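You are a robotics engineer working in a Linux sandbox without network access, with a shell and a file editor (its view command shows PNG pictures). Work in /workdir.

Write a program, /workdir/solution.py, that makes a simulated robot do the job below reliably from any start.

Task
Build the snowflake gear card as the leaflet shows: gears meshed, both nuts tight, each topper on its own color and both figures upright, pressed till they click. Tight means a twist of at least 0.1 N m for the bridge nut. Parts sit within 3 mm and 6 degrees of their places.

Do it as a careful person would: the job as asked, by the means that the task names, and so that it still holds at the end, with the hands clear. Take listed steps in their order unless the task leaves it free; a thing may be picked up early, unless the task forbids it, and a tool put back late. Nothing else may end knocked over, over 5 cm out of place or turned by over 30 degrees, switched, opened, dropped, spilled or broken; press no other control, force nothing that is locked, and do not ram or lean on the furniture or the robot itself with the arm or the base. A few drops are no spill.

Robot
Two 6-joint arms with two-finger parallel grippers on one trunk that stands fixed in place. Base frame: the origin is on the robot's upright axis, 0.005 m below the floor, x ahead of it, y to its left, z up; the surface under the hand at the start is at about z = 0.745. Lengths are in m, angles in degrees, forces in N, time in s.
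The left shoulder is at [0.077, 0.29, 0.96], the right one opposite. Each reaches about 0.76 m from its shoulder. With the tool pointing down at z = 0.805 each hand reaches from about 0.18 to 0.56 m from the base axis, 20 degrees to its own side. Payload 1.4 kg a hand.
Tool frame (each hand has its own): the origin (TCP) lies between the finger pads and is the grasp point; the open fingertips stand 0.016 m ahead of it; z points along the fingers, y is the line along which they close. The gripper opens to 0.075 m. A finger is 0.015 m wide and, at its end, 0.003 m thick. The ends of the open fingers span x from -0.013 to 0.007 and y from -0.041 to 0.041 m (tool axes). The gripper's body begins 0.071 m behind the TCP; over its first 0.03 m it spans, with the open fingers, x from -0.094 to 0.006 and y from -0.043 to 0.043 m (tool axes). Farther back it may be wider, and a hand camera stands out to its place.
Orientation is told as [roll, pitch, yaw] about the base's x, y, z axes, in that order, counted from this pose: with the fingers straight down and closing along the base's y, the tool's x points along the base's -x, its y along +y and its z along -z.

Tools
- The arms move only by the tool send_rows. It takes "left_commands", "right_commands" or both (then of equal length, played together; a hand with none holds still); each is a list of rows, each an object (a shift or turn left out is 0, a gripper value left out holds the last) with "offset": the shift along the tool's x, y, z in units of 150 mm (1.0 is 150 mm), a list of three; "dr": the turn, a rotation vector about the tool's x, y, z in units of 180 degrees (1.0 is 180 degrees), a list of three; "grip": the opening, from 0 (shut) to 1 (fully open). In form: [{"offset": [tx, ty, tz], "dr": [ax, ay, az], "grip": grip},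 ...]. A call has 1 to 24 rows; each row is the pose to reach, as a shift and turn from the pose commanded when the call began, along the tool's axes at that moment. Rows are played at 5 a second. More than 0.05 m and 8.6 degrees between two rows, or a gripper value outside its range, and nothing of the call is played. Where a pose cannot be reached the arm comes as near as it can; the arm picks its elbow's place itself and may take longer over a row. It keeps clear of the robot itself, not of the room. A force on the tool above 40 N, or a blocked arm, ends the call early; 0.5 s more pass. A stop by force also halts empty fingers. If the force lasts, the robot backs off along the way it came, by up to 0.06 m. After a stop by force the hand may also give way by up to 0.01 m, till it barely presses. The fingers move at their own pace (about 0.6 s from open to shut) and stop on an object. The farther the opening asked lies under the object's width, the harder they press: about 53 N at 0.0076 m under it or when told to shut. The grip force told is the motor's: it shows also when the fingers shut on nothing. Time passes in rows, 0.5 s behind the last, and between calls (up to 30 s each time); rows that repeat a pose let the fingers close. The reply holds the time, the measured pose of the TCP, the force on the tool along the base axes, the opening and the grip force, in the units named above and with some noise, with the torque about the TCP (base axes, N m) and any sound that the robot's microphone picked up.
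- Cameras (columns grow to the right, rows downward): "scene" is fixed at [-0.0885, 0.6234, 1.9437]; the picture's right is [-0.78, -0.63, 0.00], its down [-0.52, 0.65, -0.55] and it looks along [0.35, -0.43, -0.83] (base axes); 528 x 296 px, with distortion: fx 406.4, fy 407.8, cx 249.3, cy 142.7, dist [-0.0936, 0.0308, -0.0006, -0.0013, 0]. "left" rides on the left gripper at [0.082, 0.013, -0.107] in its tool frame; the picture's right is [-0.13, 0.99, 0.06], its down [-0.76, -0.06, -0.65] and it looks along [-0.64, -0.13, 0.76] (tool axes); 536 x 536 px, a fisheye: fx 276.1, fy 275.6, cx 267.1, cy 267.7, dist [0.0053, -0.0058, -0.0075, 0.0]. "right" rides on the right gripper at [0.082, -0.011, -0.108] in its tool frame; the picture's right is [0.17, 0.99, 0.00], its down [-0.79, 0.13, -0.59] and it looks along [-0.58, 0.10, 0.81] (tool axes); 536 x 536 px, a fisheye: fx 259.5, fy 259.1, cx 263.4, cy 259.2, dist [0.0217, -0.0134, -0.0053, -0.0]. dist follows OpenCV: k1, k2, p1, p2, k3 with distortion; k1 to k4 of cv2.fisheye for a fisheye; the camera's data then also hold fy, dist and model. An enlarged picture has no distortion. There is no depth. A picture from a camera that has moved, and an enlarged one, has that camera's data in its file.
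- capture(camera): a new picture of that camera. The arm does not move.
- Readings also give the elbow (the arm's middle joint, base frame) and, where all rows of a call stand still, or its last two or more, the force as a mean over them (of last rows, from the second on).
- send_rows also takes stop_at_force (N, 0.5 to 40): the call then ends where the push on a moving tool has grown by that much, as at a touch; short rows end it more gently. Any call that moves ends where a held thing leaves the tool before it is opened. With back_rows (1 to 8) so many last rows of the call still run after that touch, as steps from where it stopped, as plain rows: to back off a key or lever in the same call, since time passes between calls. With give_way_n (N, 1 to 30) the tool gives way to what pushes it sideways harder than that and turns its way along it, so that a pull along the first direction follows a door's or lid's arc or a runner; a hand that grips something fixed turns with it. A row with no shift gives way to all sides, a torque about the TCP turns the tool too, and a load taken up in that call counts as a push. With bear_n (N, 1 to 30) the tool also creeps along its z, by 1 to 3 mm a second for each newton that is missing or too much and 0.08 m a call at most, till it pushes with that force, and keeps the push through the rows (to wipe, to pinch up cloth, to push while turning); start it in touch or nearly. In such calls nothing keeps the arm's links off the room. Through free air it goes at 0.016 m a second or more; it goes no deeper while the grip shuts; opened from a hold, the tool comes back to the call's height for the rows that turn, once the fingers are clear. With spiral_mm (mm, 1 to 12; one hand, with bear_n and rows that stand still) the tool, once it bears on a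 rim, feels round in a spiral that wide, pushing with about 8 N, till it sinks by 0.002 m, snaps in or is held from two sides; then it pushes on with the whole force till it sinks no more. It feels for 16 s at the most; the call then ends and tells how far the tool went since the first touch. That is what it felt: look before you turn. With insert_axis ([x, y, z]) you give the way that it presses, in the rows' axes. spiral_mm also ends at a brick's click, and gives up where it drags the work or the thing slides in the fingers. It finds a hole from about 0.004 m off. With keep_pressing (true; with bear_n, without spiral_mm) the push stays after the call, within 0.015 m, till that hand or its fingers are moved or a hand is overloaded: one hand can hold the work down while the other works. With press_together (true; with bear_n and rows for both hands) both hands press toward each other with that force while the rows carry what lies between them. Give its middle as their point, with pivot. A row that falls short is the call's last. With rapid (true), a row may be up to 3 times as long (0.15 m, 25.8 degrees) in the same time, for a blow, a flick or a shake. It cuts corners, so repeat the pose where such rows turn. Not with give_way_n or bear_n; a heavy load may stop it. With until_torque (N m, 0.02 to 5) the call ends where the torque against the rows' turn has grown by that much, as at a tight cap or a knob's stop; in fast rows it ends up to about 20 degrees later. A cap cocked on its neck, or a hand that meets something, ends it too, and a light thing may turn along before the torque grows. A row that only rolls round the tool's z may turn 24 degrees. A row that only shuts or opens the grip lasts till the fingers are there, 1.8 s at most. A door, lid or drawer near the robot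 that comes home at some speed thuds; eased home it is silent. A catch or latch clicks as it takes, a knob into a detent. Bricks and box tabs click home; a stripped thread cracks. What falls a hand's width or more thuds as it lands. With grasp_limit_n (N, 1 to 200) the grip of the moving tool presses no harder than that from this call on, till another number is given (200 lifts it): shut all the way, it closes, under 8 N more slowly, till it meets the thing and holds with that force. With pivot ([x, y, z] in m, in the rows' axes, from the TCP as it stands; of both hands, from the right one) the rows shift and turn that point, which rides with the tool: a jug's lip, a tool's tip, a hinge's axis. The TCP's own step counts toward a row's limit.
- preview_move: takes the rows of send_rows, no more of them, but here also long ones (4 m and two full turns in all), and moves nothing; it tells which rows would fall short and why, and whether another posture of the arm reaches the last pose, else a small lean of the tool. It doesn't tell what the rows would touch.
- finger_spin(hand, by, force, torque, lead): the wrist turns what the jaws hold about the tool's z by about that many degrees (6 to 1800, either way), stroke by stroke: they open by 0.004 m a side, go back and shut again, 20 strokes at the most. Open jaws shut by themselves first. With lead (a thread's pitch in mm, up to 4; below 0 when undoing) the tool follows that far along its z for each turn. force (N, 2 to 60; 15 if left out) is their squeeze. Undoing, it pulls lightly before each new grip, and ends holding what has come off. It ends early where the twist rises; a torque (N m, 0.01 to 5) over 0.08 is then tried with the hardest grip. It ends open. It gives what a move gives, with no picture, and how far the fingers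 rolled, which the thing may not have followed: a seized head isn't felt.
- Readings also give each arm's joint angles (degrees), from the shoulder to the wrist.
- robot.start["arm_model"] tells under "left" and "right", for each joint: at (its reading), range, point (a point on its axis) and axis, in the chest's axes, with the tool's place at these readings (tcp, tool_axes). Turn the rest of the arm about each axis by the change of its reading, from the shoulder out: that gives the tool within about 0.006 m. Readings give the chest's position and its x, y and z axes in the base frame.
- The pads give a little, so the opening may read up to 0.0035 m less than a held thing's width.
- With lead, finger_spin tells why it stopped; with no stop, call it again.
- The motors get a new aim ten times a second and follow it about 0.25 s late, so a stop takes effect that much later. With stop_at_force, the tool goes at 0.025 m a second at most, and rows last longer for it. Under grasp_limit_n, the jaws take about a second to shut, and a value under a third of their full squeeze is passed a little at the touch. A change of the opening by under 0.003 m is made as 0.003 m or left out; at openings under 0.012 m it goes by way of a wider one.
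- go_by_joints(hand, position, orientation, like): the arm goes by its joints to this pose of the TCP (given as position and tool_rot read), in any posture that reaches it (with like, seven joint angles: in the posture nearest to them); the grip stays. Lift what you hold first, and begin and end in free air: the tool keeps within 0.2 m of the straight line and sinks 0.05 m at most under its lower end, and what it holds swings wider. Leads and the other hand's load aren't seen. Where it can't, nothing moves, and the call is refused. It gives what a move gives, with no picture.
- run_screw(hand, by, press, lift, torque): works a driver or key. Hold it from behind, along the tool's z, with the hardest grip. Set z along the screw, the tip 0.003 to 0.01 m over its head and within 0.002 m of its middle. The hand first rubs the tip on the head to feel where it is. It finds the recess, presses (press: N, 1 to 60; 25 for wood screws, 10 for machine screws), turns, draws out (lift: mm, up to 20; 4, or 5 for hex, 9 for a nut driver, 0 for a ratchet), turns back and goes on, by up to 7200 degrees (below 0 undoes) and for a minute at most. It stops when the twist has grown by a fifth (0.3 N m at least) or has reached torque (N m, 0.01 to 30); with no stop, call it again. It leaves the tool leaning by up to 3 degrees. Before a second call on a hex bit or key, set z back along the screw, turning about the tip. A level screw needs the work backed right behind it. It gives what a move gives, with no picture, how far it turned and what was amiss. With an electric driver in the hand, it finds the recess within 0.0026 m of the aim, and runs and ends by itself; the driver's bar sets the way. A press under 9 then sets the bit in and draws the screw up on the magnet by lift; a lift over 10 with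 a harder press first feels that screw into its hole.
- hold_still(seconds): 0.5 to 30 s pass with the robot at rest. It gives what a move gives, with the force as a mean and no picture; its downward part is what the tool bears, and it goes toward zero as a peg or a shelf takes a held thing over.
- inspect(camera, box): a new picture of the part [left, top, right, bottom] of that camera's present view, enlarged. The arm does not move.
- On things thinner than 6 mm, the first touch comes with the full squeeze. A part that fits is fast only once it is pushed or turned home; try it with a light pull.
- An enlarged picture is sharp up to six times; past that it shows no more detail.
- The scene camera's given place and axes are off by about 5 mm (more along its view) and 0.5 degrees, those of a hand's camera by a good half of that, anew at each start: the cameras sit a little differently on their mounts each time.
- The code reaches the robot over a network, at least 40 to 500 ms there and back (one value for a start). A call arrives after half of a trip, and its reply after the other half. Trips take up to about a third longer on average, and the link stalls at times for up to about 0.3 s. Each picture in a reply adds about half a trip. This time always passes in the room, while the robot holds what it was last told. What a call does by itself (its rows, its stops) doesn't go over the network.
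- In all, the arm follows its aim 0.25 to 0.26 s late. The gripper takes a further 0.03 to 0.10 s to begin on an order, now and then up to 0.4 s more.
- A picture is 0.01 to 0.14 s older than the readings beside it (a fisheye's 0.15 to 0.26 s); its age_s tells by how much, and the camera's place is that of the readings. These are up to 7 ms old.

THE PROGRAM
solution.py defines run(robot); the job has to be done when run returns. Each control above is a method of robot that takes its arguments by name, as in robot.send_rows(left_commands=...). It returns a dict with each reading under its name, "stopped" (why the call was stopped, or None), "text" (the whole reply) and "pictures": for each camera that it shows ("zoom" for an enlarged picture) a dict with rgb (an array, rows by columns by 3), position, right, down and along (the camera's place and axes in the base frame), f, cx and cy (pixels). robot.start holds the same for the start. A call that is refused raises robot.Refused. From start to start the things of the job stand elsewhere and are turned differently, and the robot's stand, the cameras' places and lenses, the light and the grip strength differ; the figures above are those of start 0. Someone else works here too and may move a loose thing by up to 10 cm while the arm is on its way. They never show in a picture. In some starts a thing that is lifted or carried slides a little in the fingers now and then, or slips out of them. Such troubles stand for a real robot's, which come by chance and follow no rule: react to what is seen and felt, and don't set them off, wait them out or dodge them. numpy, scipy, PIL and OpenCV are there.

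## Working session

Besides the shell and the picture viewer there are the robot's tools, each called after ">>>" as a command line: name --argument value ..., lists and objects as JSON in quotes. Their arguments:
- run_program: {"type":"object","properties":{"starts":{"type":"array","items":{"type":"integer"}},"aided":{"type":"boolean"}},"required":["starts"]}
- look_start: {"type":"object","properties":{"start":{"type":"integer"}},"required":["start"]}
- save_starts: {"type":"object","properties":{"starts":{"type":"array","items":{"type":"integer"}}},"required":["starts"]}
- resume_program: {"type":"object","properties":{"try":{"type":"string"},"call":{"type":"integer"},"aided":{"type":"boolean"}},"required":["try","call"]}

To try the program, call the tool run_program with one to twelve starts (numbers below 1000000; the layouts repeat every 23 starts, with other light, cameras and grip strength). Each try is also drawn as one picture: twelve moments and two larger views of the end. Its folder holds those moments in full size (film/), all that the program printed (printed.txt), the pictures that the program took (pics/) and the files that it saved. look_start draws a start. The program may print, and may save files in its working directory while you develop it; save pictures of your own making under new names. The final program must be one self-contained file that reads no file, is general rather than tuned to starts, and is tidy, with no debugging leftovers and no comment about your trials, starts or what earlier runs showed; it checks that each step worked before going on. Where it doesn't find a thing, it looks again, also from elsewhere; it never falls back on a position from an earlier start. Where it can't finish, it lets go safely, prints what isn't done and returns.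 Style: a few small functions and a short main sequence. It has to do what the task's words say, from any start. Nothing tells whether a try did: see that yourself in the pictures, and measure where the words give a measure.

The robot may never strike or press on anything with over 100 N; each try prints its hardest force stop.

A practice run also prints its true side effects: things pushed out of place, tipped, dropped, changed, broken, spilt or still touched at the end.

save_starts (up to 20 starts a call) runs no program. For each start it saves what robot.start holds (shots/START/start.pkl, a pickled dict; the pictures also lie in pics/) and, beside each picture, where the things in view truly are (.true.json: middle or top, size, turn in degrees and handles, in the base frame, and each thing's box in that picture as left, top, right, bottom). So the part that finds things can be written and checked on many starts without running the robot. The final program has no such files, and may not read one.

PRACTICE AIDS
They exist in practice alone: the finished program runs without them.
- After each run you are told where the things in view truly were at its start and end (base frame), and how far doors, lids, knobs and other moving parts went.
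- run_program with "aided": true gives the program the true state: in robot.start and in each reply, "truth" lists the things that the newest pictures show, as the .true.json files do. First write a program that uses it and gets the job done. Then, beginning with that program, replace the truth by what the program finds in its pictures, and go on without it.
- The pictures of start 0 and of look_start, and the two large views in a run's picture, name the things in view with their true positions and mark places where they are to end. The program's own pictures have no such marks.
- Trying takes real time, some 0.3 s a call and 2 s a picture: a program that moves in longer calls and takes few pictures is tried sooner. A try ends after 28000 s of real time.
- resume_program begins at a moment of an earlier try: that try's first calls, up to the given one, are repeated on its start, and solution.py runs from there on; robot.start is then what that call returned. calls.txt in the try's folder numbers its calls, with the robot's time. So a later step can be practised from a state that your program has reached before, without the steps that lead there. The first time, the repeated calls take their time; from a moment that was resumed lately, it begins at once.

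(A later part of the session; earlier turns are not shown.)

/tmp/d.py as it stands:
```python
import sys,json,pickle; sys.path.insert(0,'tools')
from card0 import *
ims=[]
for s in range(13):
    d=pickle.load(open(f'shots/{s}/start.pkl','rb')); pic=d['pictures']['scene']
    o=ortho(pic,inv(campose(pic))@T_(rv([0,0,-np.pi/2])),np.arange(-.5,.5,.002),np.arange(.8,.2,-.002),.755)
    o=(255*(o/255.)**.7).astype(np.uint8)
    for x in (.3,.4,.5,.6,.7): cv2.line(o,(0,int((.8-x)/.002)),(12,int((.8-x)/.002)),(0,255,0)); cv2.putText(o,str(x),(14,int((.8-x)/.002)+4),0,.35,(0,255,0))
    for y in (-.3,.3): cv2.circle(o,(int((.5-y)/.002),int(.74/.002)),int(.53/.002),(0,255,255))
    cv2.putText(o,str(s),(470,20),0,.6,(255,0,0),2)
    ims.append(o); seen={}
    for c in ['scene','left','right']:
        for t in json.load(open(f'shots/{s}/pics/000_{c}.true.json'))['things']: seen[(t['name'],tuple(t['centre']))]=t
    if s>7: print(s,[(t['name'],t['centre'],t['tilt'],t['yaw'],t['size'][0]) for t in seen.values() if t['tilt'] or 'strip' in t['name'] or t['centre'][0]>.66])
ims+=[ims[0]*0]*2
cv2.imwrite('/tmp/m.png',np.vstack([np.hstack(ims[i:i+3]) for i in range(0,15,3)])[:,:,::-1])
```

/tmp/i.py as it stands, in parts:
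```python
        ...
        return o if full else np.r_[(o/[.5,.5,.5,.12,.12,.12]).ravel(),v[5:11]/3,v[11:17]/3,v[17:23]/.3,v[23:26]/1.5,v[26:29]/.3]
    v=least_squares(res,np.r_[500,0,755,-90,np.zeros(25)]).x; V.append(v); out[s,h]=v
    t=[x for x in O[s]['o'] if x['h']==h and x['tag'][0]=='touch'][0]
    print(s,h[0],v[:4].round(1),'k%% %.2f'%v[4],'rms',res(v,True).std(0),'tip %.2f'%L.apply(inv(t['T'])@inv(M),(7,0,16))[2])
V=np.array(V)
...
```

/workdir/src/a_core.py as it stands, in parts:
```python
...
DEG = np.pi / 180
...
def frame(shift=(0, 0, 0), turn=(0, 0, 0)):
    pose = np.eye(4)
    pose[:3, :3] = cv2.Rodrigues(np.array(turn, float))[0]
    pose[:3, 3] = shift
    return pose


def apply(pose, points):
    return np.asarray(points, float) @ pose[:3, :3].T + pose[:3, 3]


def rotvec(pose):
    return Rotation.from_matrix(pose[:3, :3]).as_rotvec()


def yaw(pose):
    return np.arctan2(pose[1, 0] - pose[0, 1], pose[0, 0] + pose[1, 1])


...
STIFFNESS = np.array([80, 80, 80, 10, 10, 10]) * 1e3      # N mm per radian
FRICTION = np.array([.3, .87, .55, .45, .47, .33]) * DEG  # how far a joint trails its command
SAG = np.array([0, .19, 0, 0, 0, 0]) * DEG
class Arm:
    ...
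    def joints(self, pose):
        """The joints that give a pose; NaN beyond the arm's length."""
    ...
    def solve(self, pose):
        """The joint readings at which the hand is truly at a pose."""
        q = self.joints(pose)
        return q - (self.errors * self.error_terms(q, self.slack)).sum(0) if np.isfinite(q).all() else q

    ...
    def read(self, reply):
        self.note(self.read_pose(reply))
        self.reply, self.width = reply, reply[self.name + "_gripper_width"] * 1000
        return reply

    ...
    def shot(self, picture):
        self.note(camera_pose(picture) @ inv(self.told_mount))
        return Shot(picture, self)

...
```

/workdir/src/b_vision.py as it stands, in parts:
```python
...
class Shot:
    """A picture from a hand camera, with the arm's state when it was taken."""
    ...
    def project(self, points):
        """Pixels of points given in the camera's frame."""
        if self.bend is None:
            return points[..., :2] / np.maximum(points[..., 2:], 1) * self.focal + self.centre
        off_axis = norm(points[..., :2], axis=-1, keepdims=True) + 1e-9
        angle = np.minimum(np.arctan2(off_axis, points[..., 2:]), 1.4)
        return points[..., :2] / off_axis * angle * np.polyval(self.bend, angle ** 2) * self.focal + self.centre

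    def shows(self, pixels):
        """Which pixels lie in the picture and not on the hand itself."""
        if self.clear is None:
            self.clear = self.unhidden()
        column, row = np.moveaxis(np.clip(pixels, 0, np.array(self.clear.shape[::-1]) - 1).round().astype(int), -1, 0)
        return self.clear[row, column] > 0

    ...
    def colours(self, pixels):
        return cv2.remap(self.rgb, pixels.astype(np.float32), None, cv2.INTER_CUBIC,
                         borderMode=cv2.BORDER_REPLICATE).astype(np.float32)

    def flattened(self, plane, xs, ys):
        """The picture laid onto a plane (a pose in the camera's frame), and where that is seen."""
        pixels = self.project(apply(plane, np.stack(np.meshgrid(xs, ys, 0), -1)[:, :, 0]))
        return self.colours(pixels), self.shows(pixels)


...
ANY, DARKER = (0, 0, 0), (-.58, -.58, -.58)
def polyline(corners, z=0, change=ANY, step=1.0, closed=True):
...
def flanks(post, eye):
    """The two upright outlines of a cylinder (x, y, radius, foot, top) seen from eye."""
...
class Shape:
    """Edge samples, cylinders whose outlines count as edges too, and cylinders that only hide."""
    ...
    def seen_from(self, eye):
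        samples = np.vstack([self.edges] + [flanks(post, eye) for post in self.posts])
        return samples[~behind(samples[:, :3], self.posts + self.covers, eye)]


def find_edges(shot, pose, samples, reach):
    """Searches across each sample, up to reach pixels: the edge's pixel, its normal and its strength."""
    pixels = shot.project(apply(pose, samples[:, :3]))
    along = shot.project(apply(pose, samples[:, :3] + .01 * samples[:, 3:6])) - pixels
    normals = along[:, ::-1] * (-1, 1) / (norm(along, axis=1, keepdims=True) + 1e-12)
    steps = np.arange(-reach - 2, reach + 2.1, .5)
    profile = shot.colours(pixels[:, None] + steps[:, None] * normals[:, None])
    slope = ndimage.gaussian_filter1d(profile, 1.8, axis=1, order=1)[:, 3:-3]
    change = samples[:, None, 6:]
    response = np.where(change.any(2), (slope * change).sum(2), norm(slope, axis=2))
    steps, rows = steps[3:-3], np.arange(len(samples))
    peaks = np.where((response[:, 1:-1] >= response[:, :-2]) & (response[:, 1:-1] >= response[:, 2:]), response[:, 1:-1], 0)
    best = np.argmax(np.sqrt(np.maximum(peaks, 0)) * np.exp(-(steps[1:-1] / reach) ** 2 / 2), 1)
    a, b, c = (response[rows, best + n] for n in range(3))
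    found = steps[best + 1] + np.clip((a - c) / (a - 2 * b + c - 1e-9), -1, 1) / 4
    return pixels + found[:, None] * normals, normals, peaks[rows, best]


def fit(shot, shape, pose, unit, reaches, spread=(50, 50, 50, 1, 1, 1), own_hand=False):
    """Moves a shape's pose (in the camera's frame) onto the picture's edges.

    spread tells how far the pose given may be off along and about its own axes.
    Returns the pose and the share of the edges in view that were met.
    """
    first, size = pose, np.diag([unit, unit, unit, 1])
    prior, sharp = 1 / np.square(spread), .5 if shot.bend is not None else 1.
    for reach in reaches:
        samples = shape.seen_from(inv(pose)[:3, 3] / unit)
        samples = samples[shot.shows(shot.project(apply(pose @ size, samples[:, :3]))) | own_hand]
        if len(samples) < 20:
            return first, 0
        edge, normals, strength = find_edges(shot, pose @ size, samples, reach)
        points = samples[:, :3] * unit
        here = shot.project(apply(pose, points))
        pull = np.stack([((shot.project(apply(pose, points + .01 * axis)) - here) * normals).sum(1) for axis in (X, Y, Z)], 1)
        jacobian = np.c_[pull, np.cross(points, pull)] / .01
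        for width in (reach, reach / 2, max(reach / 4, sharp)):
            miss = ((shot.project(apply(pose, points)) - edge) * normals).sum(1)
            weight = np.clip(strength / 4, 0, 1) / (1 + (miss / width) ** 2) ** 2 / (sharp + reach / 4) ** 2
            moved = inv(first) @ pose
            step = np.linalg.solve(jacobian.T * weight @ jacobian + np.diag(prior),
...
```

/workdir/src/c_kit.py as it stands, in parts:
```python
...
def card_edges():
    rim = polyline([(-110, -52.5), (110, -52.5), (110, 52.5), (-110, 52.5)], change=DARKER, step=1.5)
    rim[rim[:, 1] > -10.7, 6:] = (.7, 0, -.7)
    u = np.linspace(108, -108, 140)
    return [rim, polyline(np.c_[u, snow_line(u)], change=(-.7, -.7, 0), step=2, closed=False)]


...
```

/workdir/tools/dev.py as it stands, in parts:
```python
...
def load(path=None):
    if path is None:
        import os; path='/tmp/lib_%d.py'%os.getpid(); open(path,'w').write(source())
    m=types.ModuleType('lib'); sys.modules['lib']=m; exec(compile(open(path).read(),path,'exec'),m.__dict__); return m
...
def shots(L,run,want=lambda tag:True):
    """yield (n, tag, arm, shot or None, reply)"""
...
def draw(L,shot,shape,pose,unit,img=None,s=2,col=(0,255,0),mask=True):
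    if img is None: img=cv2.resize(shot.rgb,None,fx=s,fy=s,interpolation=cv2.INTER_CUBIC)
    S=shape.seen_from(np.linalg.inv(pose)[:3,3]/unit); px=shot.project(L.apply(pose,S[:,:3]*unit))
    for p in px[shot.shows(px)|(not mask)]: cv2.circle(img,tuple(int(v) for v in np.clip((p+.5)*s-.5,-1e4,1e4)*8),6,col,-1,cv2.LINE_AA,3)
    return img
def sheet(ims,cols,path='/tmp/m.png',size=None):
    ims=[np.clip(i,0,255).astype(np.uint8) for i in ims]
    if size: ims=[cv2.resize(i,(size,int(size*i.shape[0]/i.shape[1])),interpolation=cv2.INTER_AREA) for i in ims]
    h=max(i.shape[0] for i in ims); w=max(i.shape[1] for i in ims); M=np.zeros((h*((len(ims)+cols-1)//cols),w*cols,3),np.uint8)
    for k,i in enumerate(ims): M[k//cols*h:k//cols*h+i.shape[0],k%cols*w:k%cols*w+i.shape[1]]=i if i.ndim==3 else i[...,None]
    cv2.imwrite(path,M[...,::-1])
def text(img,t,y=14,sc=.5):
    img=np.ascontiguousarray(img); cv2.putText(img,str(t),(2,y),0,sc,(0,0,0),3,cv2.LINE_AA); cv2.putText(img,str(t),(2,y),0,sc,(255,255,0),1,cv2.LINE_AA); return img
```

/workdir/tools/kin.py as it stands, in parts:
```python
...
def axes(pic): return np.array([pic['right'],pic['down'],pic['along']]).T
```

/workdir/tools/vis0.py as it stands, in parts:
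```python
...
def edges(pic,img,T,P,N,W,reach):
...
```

View /tmp/m.png

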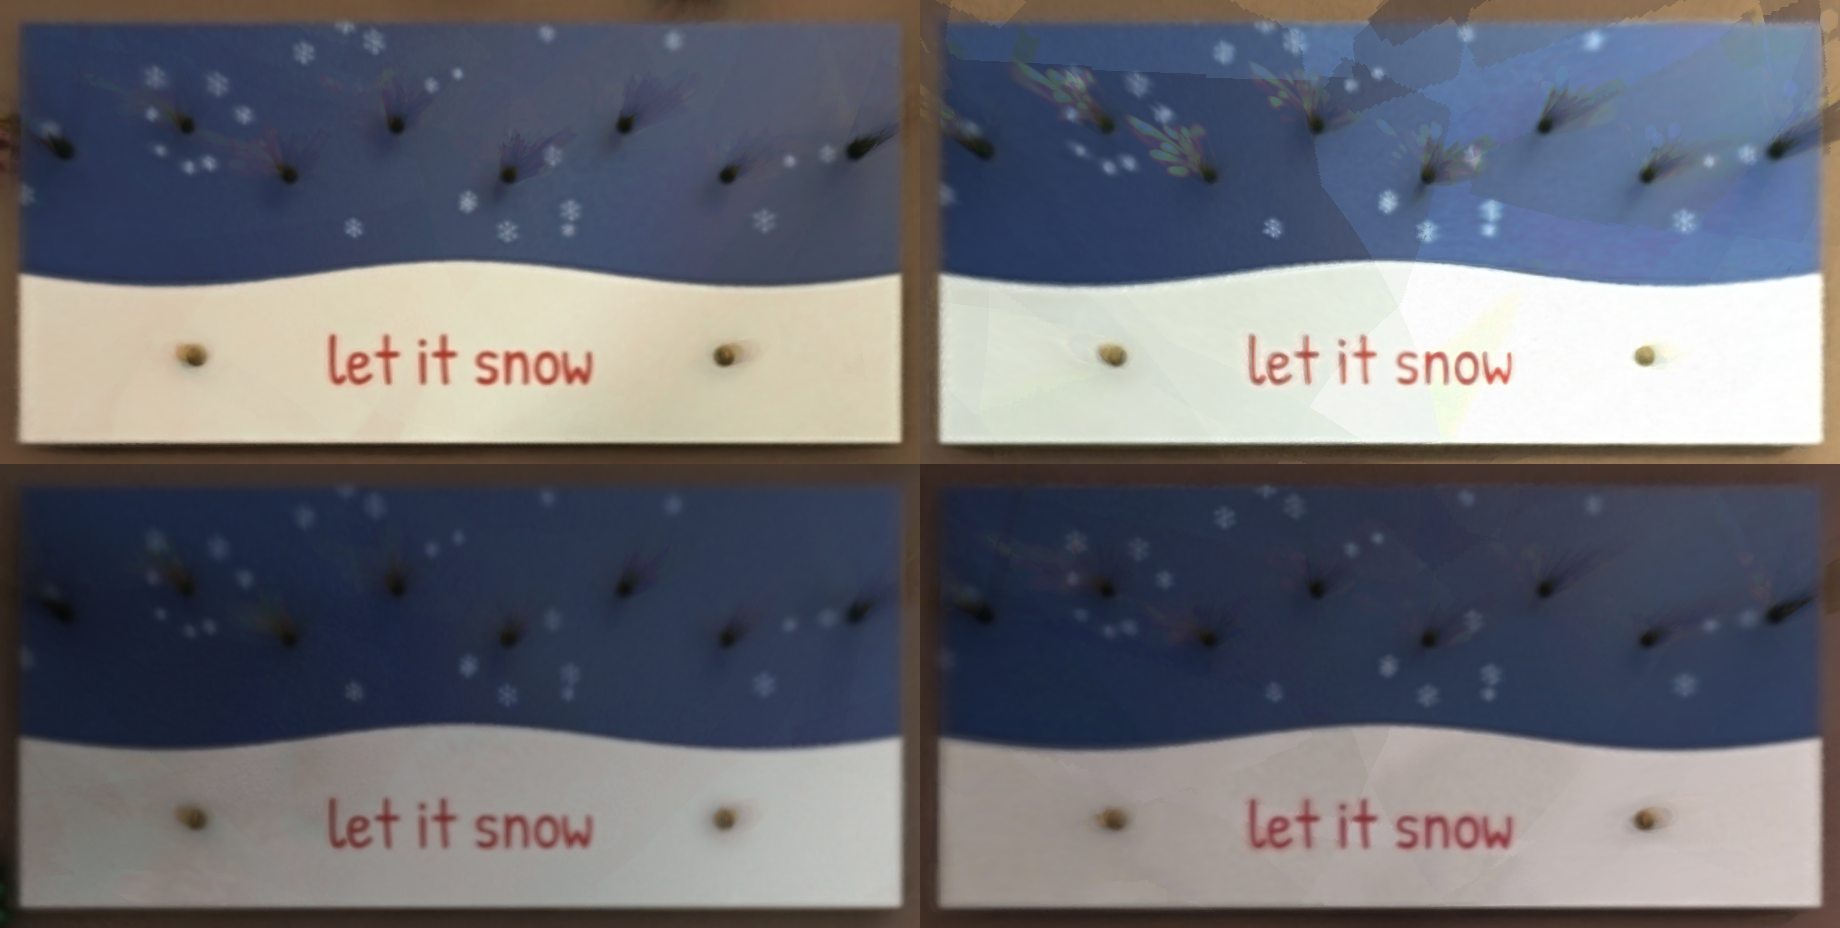

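```bash
cd /workdir && python3 - <<'E'
p='src/b_vision.py'; s=open(p).read()
i=s.index('def find_edges'); s=s[:i]+'''def find_edges(shot, pose, samples, reach):
    """Searches across each sample, up to reach pixels.

    Returns the edge's pixel, its normal, its strength, and how much it brightens along the normal (-1 to 1).
    """
    pixels = shot.project(apply(pose, samples[:, :3]))
    along = shot.project(apply(pose, samples[:, :3] + .01 * samples[:, 3:6])) - pixels
    normals = along[:, ::-1] * (-1, 1) / (norm(along, axis=1, keepdims=True) + 1e-12)
    steps = np.arange(-reach - 3, reach + 3.1, .5)
    profile = shot.colours(pixels[:, None] + steps[:, None] * normals[:, None])
    slope = ndimage.gaussian_filter1d(profile, 1.8, axis=1, order=1)
    change, rows = samples[:, None, 6:], np.arange(len(samples))
    response = np.where(change.any(2), (slope * change).sum(2), norm(slope, axis=2))
    peaks = np.maximum(response, 0) * (response == ndimage.maximum_filter1d(response, 3, axis=1))
    best = np.argmax((np.sqrt(peaks) * np.exp(-(steps / reach) ** 2 / 2))[:, 5:-5], 1) + 5
    a, b, c = (response[rows, best + n] for n in (-1, 0, 1))
    found = steps[best] + np.clip((a - c) / (a - 2 * b + c - 1e-9), -1, 1) / 4
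    before, after = (profile[rows, best + n].mean(1) + 10 for n in (-5, 5))
    return pixels + found[:, None] * normals, normals, peaks[rows, best], (after - before) / (after + before)


def fit(shot, shape, pose, unit, reaches, spread=(50, 50, 50, 1, 1, 1), own_hand=False):
    """Moves a shape's pose (in the camera's frame) onto the picture's edges.

    spread tells how far the pose given may be off along and about its own axes. Bright areas bleed into
    dark ones; by how much is fitted too. Returns the pose and the share of the edges in view that were met.
    """
    first, size, bleed = pose, np.diag([unit, unit, unit, 1]), 0
    prior, sharp = 1 / np.square([*spread, .5]), .5 if shot.bend is not None else 1.
    for reach in reaches:
        samples = shape.seen_from(inv(pose)[:3, 3] / unit)
        samples = samples[shot.shows(shot.project(apply(pose @ size, samples[:, :3]))) | own_hand]
        if len(samples) < 20:
            return first, 0
        edge, normals, strength, rise = find_edges(shot, pose @ size, samples, reach)
        points = samples[:, :3] * unit

        def misses(shift=0):
            return ((shot.project(apply(pose, points + shift)) - edge) * normals).sum(1) - (bleed + .3) * rise

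        pull = np.stack([misses(.01 * axis) - misses() for axis in (X, Y, Z)], 1) / .01
        jacobian = np.c_[pull, np.cross(points, pull), -rise]
        for width in (reach, reach / 2, max(reach / 4, sharp)):
            miss, moved = misses(), inv(first) @ pose
            weight = np.clip(strength / 4, 0, 1) / (1 + (miss / width) ** 2) ** 2 / (sharp + reach / 4) ** 2
            step = np.linalg.solve(jacobian.T * weight @ jacobian + np.diag(prior),
                                   -jacobian.T @ (weight * miss) - prior * np.r_[moved[:3, 3], rotvec(moved), bleed])
            pose, bleed = pose @ frame(step[:3], step[3:6]), bleed + step[6]
    return pose, np.mean((np.abs(misses()) < sharp) & (strength > 1))


'''
open(p,'w').write(s)
p='src/c_kit.py'; s=open(p).read(); s=s.replace('-10.7','-10.5').replace('52.5','52.57'); open(p,'w').write(s)
E
cat > /tmp/k.py <<'E'
import sys; sys.path.insert(0,'/workdir/tools')
from dev import *
L=load(); inv=np.linalg.inv; O=pickle.load(open('/tmp/cal.pkl','rb')); D=L.DEG; card=L.Shape(L.card_edges())
P0=np.array([(-98.5,20.5,2.2,3,22),(-68.3,26.6,2,3,10),(-42.6,14.2,2,3,10),(-15.6,26.6,2,3,10),(12.3,14.2,2,3,10),(41.2,26.6,2,3,10),(67,14.2,2,3,10),(98.7,20.5,2.2,3,22),(-66.2,-31,2.4,.3,3.5),(66,-31,2.4,.3,3.5)])
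ALL=[]; ims=[]
for s in O:
    k=O[s]['k']; by={x['n']:x for x in O[s]['o']}; S=[]
    for n,tag,a,sh,r in shots(L,f'012_start{s}',lambda t:t[0] in('survey','cal','pin','touch')):
        if sh.bend is not None: T,sc=L.fit(sh,card,by[n]['T'],k,(3,2,2)); by[n].update(T=T,sc=sc)
        if tag[0] in('cal','pin'): S.append((sh,T,tag))
    P=P0.copy()
    for p in P:
        for it in range(3):
            A=[];b=[];w=[]
            for sh,T,_ in S:
                eye=inv(T)[:3,3]/k; E=L.flanks(p,eye); e,n,g,_=L.find_edges(sh,T@np.diag([k,k,k,1]),E,2 if sh.bend is not None else 6); ok=sh.shows(e)&(g>1.5)
                f=lambda p:((sh.project(L.apply(T,L.flanks(p,eye)[:,:3]*k))-e)*n).sum(1)
                r=f(p); A.append(np.array([(f(p+d*1e-3)-r)*1e3 for d in np.eye(5)[:3]]).T); b.append(r); z=1 if sh.bend is not None else 3; w.append(ok/(1+(r/z/[1.5,1,.6][it])**2)**2/z**2)
            A=np.vstack(A);b=np.concatenate(b);w=np.concatenate(w); p[:3]-=np.linalg.solve(A.T*w@A,A.T@(w*b))
    ALL.append(P[:,:3])
    if s in(0,4):
        for sh,T,tag in S:
            if tag[0]=='pin' and tag[1]==9 and sh.arm.side>0:
                p=P[[0,1,8][tag[2]]]; eye=inv(T)[:3,3]/k; a=np.arctan2(eye[1]-p[1],eye[0]-p[0])
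                f=sh.flattened(T@L.frame((p[0]*k,p[1]*k,0),(0,0,a+np.pi/2))@L.frame(turn=(np.pi/2,0,0)),np.arange(-7,7,.05)*k,np.arange(34,-4,-.05)*k)[0]; f=(255*(f/255)**.7).astype(np.uint8)
                for z in range(0,34,1): cv2.line(f,(0,int((34-z)*20)),(30 if z%5 else 70,int((34-z)*20)),(255,255,0))
                for x in range(-5,6): cv2.line(f,(140+20*x,0),(140+20*x,15),(255,255,0))
                ims.append(text(f,'%.0f'%np.degrees(np.arctan2(eye[2],np.hypot(*(eye[:2]-p[:2])))),40))
print(np.c_[np.mean(ALL,0),np.std(ALL,0)]); print(np.linalg.norm(np.diff(np.mean(ALL,0)[:8,:2],axis=0),axis=1)); sheet(ims,6)
pickle.dump(O,open('/tmp/cal.pkl','wb'))
E
python3 /tmp/k.py; sed -i 's/v=least_squares(res,np.r_\[500,0,755,-90,np.zeros(25)\]).x/v=least_squares(res,np.r_[500,0,755,-90,np.zeros(25)]).x; v=least_squares(res,v,loss="cauchy",f_scale=2).x/; s/res(v,True).std(0)/1.5*np.median(abs(res(v,True)),0)/' /tmp/i.py; python3 /tmp/i.py
```

```text
[[-98.53  20.25   2.21   0.05   0.04   0.02]
 [-68.24  26.48   1.84   0.04   0.05   0.03]
 [-42.59  14.03   1.81   0.06   0.05   0.05]
 [-15.84  26.37   1.79   0.04   0.07   0.03]
 [ 12.03  13.98   1.8    0.05   0.05   0.05]
 [ 40.95  26.34   1.79   0.03   0.05   0.05]
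 [ 66.64  13.95   1.78   0.05   0.05   0.05]
 [ 98.51  20.19   2.16   0.05   0.08   0.05]
 [-66.1  -31.03   2.64   0.04   0.03   0.04]
 [ 65.83 -31.1    2.61   0.02   0.04   0.04]]
[30.92 28.51 29.47 30.49 31.46 28.52 32.48]
0 l [500.3  48.7 758.9 -92.1] k% 1.54 rms [0.18 0.29 0.42 0.07 0.09 0.04] tip -0.61
0 r [481.6  61.9 759.  -92.6] k% 1.51 rms [0.31 0.4  0.77 0.08 0.08 0.17] tip -0.74
1 l [453.1 -18.  759.8 -88.8] k% 1.81 rms [0.39 0.93 0.43 0.12 0.18 0.27] tip -1.75
1 r [472.1 -25.2 749.9 -89. ] k% 1.55 rms [0.23 0.28 0.44 0.08 0.09 0.09] tip -0.73
2 l [547.8 -17.4 762.5 -86. ] k% 1.72 rms [0.21 0.43 0.41 0.1  0.06 0.1 ] tip -1.06
2 r [529.9 -28.  764.7 -87.1] k% 2.00 rms [0.3  0.51 0.47 0.13 0.08 0.07] tip -0.67
3 l [545.9  -6.8 753.2 -85.1] k% 1.82 rms [0.33 0.34 0.42 0.09 0.06 0.1 ] tip -1.10
3 r [558.1  10.7 754.2 -84.8] k% 1.80 rms [0.29 0.27 0.7  0.09 0.07 0.17] tip -0.65
4 l [494.    2.2 762.9 -90.5] k% 3.39 rms [0.62 2.2  0.55 0.1  0.07 0.07] tip -1.11
4 r [507.    5.3 752.  -93.3] k% 1.95 rms [0.28 0.28 0.51 0.13 0.05 0.12] tip -0.60
6 l [545.3  13.9 758.3 -86.1] k% 1.44 rms [0.24 0.27 0.57 0.11 0.11 0.09] tip -0.70
6 r [548.3  15.5 756.2 -85.3] k% 1.53 rms [0.29 0.44 0.65 0.07 0.03 0.08] tip -0.88
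7 l [505.6  67.  757.1 -91.9] k% 1.75 rms [0.3  0.29 0.26 0.11 0.09 0.04] tip -0.95
7 r [495.8  73.4 753.9 -92.2] k% 1.90 rms [0.46 0.6  0.63 0.14 0.06 0.23] tip -0.47
8 l [425.5  59.7 747.1 -91.5] k% 1.75 rms [0.24 0.61 1.15 0.11 0.08 0.2 ] tip -1.01
8 r [410.2  58.6 749.  -90.8] k% 1.73 rms [0.25 0.6  0.49 0.06 0.05 0.15] tip -0.83
10 l [535.6 -13.8 753.7 -87.4] k% 1.97 rms [0.31 0.45 0.34 0.1  0.07 0.11] tip -0.87
10 r [520.  -45.9 756.8 -85.4] k% 2.51 rms [0.47 0.41 0.29 0.06 0.08 0.13] tip -1.03
11 l [420.   42.8 762.9 -96.5] k% 1.37 rms [0.31 0.36 0.34 0.15 0.08 0.05] tip -1.03
11 r [415.1  55.9 762.  -97.9] k% 1.20 rms [0.27 0.3  0.33 0.07 0.07 0.11] tip -0.45
k [1.81] [0.45]
off [ 0.06 -1.04 -0.51  0.23 -0.51 -0.01] [0.52 0.6  0.55 2.6  1.37 1.55]
flex [-0.    0.9   1.09  1.15  1.79  0.  ] [0.   0.46 0.88 0.93 0.69 0.01]
lash [-0.16 -0.03  0.02  0.04 -0.07 -0.06] [0.02 0.04 0.05 0.06 0.02 0.03]
mount [-0.53  0.13  1.75  0.01  0.36 -0.01] [0.64 0.44 0.46 0.12 0.21 0.02]
```

View /tmp/m.png

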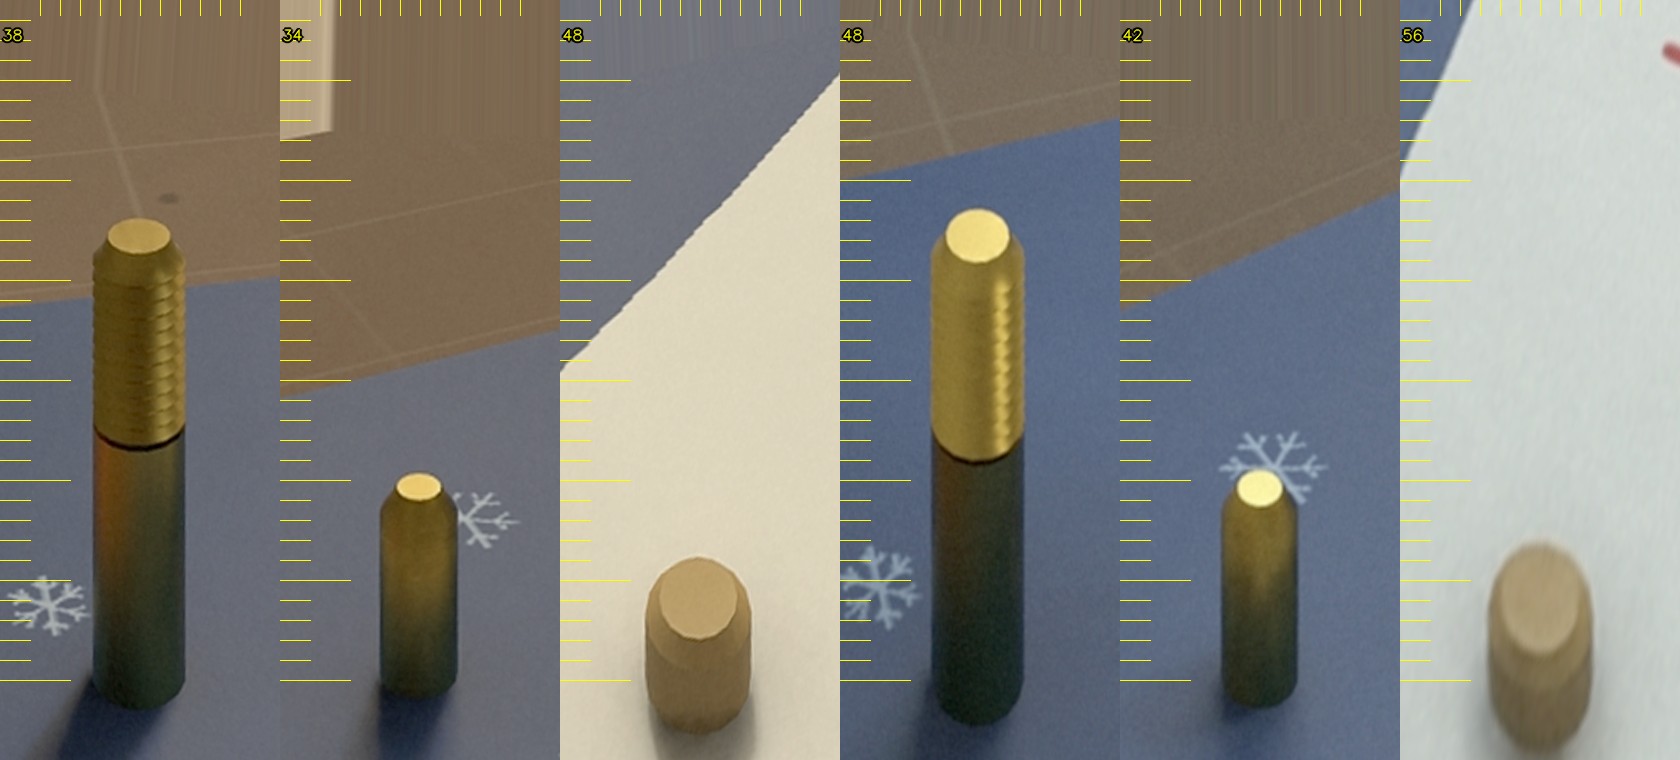

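```bash
cd /workdir && cat > src/d_calib.py <<'E'
# ---------------------------------------------------------------- calibration

FINGER_OUTLINE = [[(6.5, 21.2, -46.7), (6.5, 9.5, -18.7)], [(6.5, 6.6, -8.7), (6.5, 3, 11.3)],
                  [(6.5, 2.2, 13.9), (6.5, 1, 13.9)], [(4.5, .1, 14.3), (-.5, .1, 14.3)],
                  [(-4.5, -.7, 11.3), (-29.5, -.65, -22.7)]]
USUAL_ERRORS = np.array([[0, -1, -.5, 0, 0, 0], [0, .9, 1.1, 1.2, 1.8, 0], [-.17, 0, 0, 0, -.07, -.05]]) * DEG
ERROR_SPREAD = np.array([[1, .7, .7, 3, 2, 2], [.1, .4, .5, .6, .6, .1], [.03, .03, .03, .05, .03, .03]]) * DEG


def find_fingers(arm, shots):
    """Corrects the camera's place on the hand by the open fingers, which stand still in all pictures."""
    blend = Shot(arm.robot.start["pictures"][arm.name], arm)
    blend.rgb = np.mean([shot.rgb for shot in shots], 0).astype(np.uint8)
    fingers = Shape([polyline((np.add(line, Y * arm.width / 2) * (1, side, 1))[::side], change=np.negative(DARKER),
                              step=norm(np.subtract(*line)) / 14, closed=False)
                     for line in FINGER_OUTLINE for side in (1, -1)])
    fits = [fit(blend, fingers, frame(shift) @ inv(arm.told_mount), 1, (14, 10, 6, 4, 2, 2), (6, 6, 6, 1e-4, 1e-4, 1e-4), True)
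            for shift in itertools.product((-4, 4), (-4, 0, 4), [0])]
    arm.mount = inv(max(fits, key=lambda found: found[1])[0])


def solve_errors(arms, views, unit):
    """Fits the arms' errors, the card's pose and its size to views (shot, card's pose in the camera's frame)."""
    mounts, card = [arm.mount for arm in arms], views[0][0].pose @ views[0][1]

    def misses(x):
        for arm, mount, own in zip(arms, mounts, x[5:].reshape(len(arms), -1)):
            arm.errors = USUAL_ERRORS + ERROR_SPREAD * own[:18].reshape(3, 6)
            arm.mount = frame(turn=own[18:] * .3 * DEG) @ mount
        gaps = [inv(frame(card[:3, 3] + x[:3], Z * (yaw(card) + x[3] * DEG))) @ shot.pose
                @ frame(seen[:3, 3] * x[4] / 100) @ seen for shot, seen in views]
        return np.concatenate([np.r_[gap[:3, 3] / .5, rotvec(gap) / (.12 * DEG)] for gap in gaps] + [x[5:]])

    x = np.zeros(5 + 21 * len(arms))
    for loss, scale in (("soft_l1", 10), ("cauchy", 2.5)):
        x = optimize.least_squares(misses, x, loss=loss, f_scale=scale, max_nfev=12).x
    errors = norm(misses(x)[:6 * len(views)].reshape(-1, 6)[:, :3], axis=1) * .5
    return frame(card[:3, 3] + x[:3], Z * (yaw(card) + x[3] * DEG)), unit * (1 + x[4] / 100), errors


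E
sed -i 's/^FINGER = .*/FINGER = np.array([(7, -.5, 15), (-3, -.5, 15), (7, 3, 15), (-3, 3, 15), (7, 23, -53), (7, 0, -70),/' src/b_vision.py
sed -i 's/^FRICTION = np.array(\[.3, .87, .55, .45, .47, .33\])/FRICTION = np.array([.25, .8, .45, .36, .35, .32])/; s/^SAG = .*/SAG = np.array([0, .1, .05, .04, 0, 0]) * DEG/' src/a_core.py
cat > /tmp/l.py <<'E'
import sys; sys.path.insert(0,'/workdir/tools')
from dev import *
L=load(); inv=np.linalg.inv; O=pickle.load(open('/tmp/cal.pkl','rb')); D=L.DEG; out={}
for s in O:
    k=O[s]['k']; by={x['n']:x for x in O[s]['o']}; S=list(shots(L,f'012_start{s}',lambda t:t[0] in('survey','cal','touch'))); arms=[S[0][2],S[-1][2]]
    for a in arms: a.width=75; L.find_fingers(a,[x[3] for x in S if x[2] is a and x[1][0]!='touch'])
    V=[(x[3],by[x[0]]['T']) for x in S if x[1][0]!='touch']; V=V[4:5]+V
    t=time.time(); C,u,e=L.solve_errors(arms,V,k)
    mat=np.median([t['foot_top_z'][0] for t in O[s]['start']['truth']])*1000
    tips=[L.apply(inv(L.frame(by[x[0]]['T'][:3,3]*(u/k-1))@by[x[0]]['T'])@inv(x[2].mount),(7,0,15))[2] for x in S if x[1][0]=='touch']
    print(s,C[:3,3],'over mat %.1f k%% %.2f'%(C[2,3]-mat,100*u/k-100),np.array(tips),'%.0fs'%(time.time()-t),' '.join('%.0f'%x if x>1.5 else '.' for x in e[1:]))
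    out[s]=dict(C=C,u=u,arms=arms,S=[(x[1],x[3]) for x in S],truth=O[s]['start']['truth'])
pickle.dump(out,open('/tmp/world.pkl','wb'))
E
python3 /tmp/l.py
```

```text
0 [492.11  41.48 759.27] over mat 8.3 k% 1.20 [-0.3  -0.32] 5s 4 3 3 . . . . . . . . 2 . . . 10 9 5 2 . . . . 2 2 4 5 . 2 2
1 [462.2   -9.26 750.23] over mat 7.2 k% 1.96 [-0.56 -0.01] 5s 6 10 4 2 2 . . 2 . 2 2 . . . . 4 3 . . . . . . . . . . . . .
2 [534.93 -37.3  763.28] over mat 9.3 k% 2.02 [0.25 0.56] 3s . 2 . . . . . . . . . . . . . . 3 2 . . 5 . . . . . . . . .
3 [554.75  12.1  753.75] over mat 7.8 k% 1.62 [ 0.04 -0.09] 5s 11 6 37 . . . . . . . 2 3 2 . . 7 8 7 . 2 . . . . . 2 3 2 2 .
4 [495.68  18.3  754.29] over mat 7.3 k% 1.82 [ 0.2  -0.34] 5s 23 60 15 5 3 3 5 . 2 . 2 7 2 2 6 3 4 2 . . . . . . . . . . 3 .
6 [547.31  16.92 756.25] over mat 5.2 k% 1.88 [ 0.49 -0.12] 4s 3 3 . 3 . . . . . . . . . . . 2 4 2 . . . . . . . . . . . .
7 [500.53  65.12 756.95] over mat 5.9 k% 1.65 [0.2 0.1] 5s 4 3 5 . . . . . . . . 3 2 . . 7 9 5 2 . . . . . . . . . 2 2
8 [419.32  52.94 747.29] over mat 7.3 k% 1.72 [0.22 0.28] 5s 6 5 . . . . . . . . . . . 2 . 6 4 . 3 2 . . . . . . 2 . . .
10 [529.45 -28.78 749.5 ] over mat 5.5 k% 2.54 [0.9  0.46] 4s 2 3 . . . . . . 2 2 . 2 . . . 30 20 16 4 6 3 . . 8 8 10 19 5 12 4
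11 [414.05  48.37 762.93] over mat 7.9 k% 0.28 [-0.88 -1.15] 5s 9 7 5 . . 2 2 . . . . 3 . 4 3 8 13 4 . . . . 2 . . . 3 2 2 2
```

```bash
cd /workdir && cat > /tmp/l2.py <<'E'
import sys; sys.path.insert(0,'/workdir/tools')
from dev import *
L=load(); inv=np.linalg.inv; O=pickle.load(open('/tmp/cal.pkl','rb')); D=L.DEG; W=pickle.load(open('/tmp/world.pkl','rb')); card=L.Shape(L.card_edges()); ims=[]
for s in (0,1,3,4,7,10,11):
    k=O[s]['k']
    for a in W[s]['arms']:
        Ts=[x['T'] for x in O[s]['o'] if x['h']==a.name and x['tag'][0] in('survey','cal')]
        V=list(zip([sh for t,sh in W[s]['S'] if sh.arm is a],Ts))
        C,u,e=L.solve_errors([a],V[3:],k)
        F=[L.fit(sh,card,inv(sh.pose)@C,u,(8,4,2,2)) for sh,T in V]
        o=[]
        for (sh,_),(T,sc) in list(zip(V,F))[:3]:
            q=a.joints(C@inv(T)@inv(a.mount))-a.joints(sh.pose@inv(a.mount)); o.append(str((q/D).round(1))+'%.2f'%sc)
        print(s,a.name[0],'%.2f'%(100*u/k-100),''.join('%.0f'%x if x>1.5 else '.' for x in e),*o)
        if s==4 and a.side>0: ims=[draw(L,sh,card,T,u,s=1) for (sh,_),(T,sc) in zip(V,F)]
sheet(ims[:4]+ims[6:7]+ims[11:12],3)
E
python3 /tmp/l2.py
```

```text
0 l 1.63 ............ [ 0.2  0.3  0.  -0.2 -0.2 -0.1]0.99 [ 0.2 -0.2  0.2 -0.3 -0.3 -0.1]1.00 [ 0.2 -0.1  0.3 -0.1  0.  -0.2]1.00
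0 r 1.51 .....2...... [-0.2 -0.1  0.1 -0.3  0.1 -0.1]0.98 [-0.   0.4 -1.   0.5  0.3 -0.1]1.00 [ 0.   0.4 -0.1 -0.  -0.2 -0.3]0.93
1 l 1.78 2...2....2.. [ 0.4  1.1 -0.2 -1.3 -1.2 -0.2]0.99 [ 0.3  0.5 -1.7  1.1 -1.   0.1]1.00 [ 0.2  0.5 -0.4  0.3  0.2  0.1]0.98
1 r 1.56 ............ [-0.1  0.  -0.4  0.3  0.2 -0.2]1.00 [-0.   0.1 -0.5  0.2  0.3 -0.2]1.00 [ 0.   0.1  0.3 -0.4 -0.2 -0.1]1.00
3 l 1.76 ............ [ 0.7  0.3 -0.5  0.2 -0.5 -0.7]0.94 [ 0.  -0.  -0.1 -0.1 -0.4  0.1]0.99 [-0.5  0.8 -0.5  0.   0.8  1.1]0.99
3 r 1.71 ............ [ 0.3  0.  -0.4  0.2  0.3 -0.8]0.92 [-0.   0.1 -0.5  0.1  0.5 -0.2]0.99 [ 0.   0.2  0.1  0.  -0.4 -0.2]1.00
4 l 3.02 42.2.3...222 [ 1.3  0.9 -1.   0.1 -0.3 -1. ]0.99 [ 0.3  1.2 -2.6  0.9 -0.7 -0.1]1.00 [ 0.9  0.1  0.2  0.3  0.2 -0.8]1.00
4 r 1.81 ..........2. [-0.4 -0.1  0.2 -0.4  0.4  0.1]0.93 [-0.1  0.3 -0.9  0.5  0.4 -0.1]1.00 [ 0.1  0.1  0.2 -0.3 -0.3 -0.3]0.99
7 l 1.64 ........2... [ 1.1  0.7 -0.7  0.4 -0.7 -1.2]0.98 [ 0.2  0.  -0.2  0.1 -0.5 -0.1]1.00 [-0.5  0.9  0.2 -1.2  0.7  0.7]1.00
7 r 1.84 2........... [-0.6  0.4 -0.5  0.   0.6  0.2]0.98 [-0.4  1.1 -2.3  1.2  0.9  0.2]0.99 [ 0.   0.2  0.2 -0.2 -0.4 -0.3]0.96
10 l 1.94 ............ [ 0.6  0.3 -0.  -0.5 -0.6 -0.5]0.93 [ 0.2 -0.   0.1 -0.2 -0.6 -0.1]1.00 [ 0.2  0.   0.1 -0.1  0.1 -0.1]0.99
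10 r 2.11 ..3.......5. [-0.9  0.5 -0.2 -0.4  0.6  0.9]0.87 [-0.2  0.3 -0.7  0.3  0.4 -0. ]0.99 [-0.4 -0.2  0.8 -0.9 -0.2  0.5]1.00
11 l 1.41 ............ [ 0.4  0.2 -0.3  0.1 -0.4 -0.3]0.99 [ 0.  -0.2 -0.1  0.1 -0.1  0.2]1.00 [-0.   0.1 -0.  -0.   0.2  0.2]0.96
11 r 1.42 ............ [-0.2 -0.  -0.  -0.2  0.1  0.1]0.99 [ 0.2 -0.1 -0.6  0.5 -0.5 -0.3]1.00 [ 0.  -0.1  0.2 -0.1 -0.1 -0.2]0.98
```

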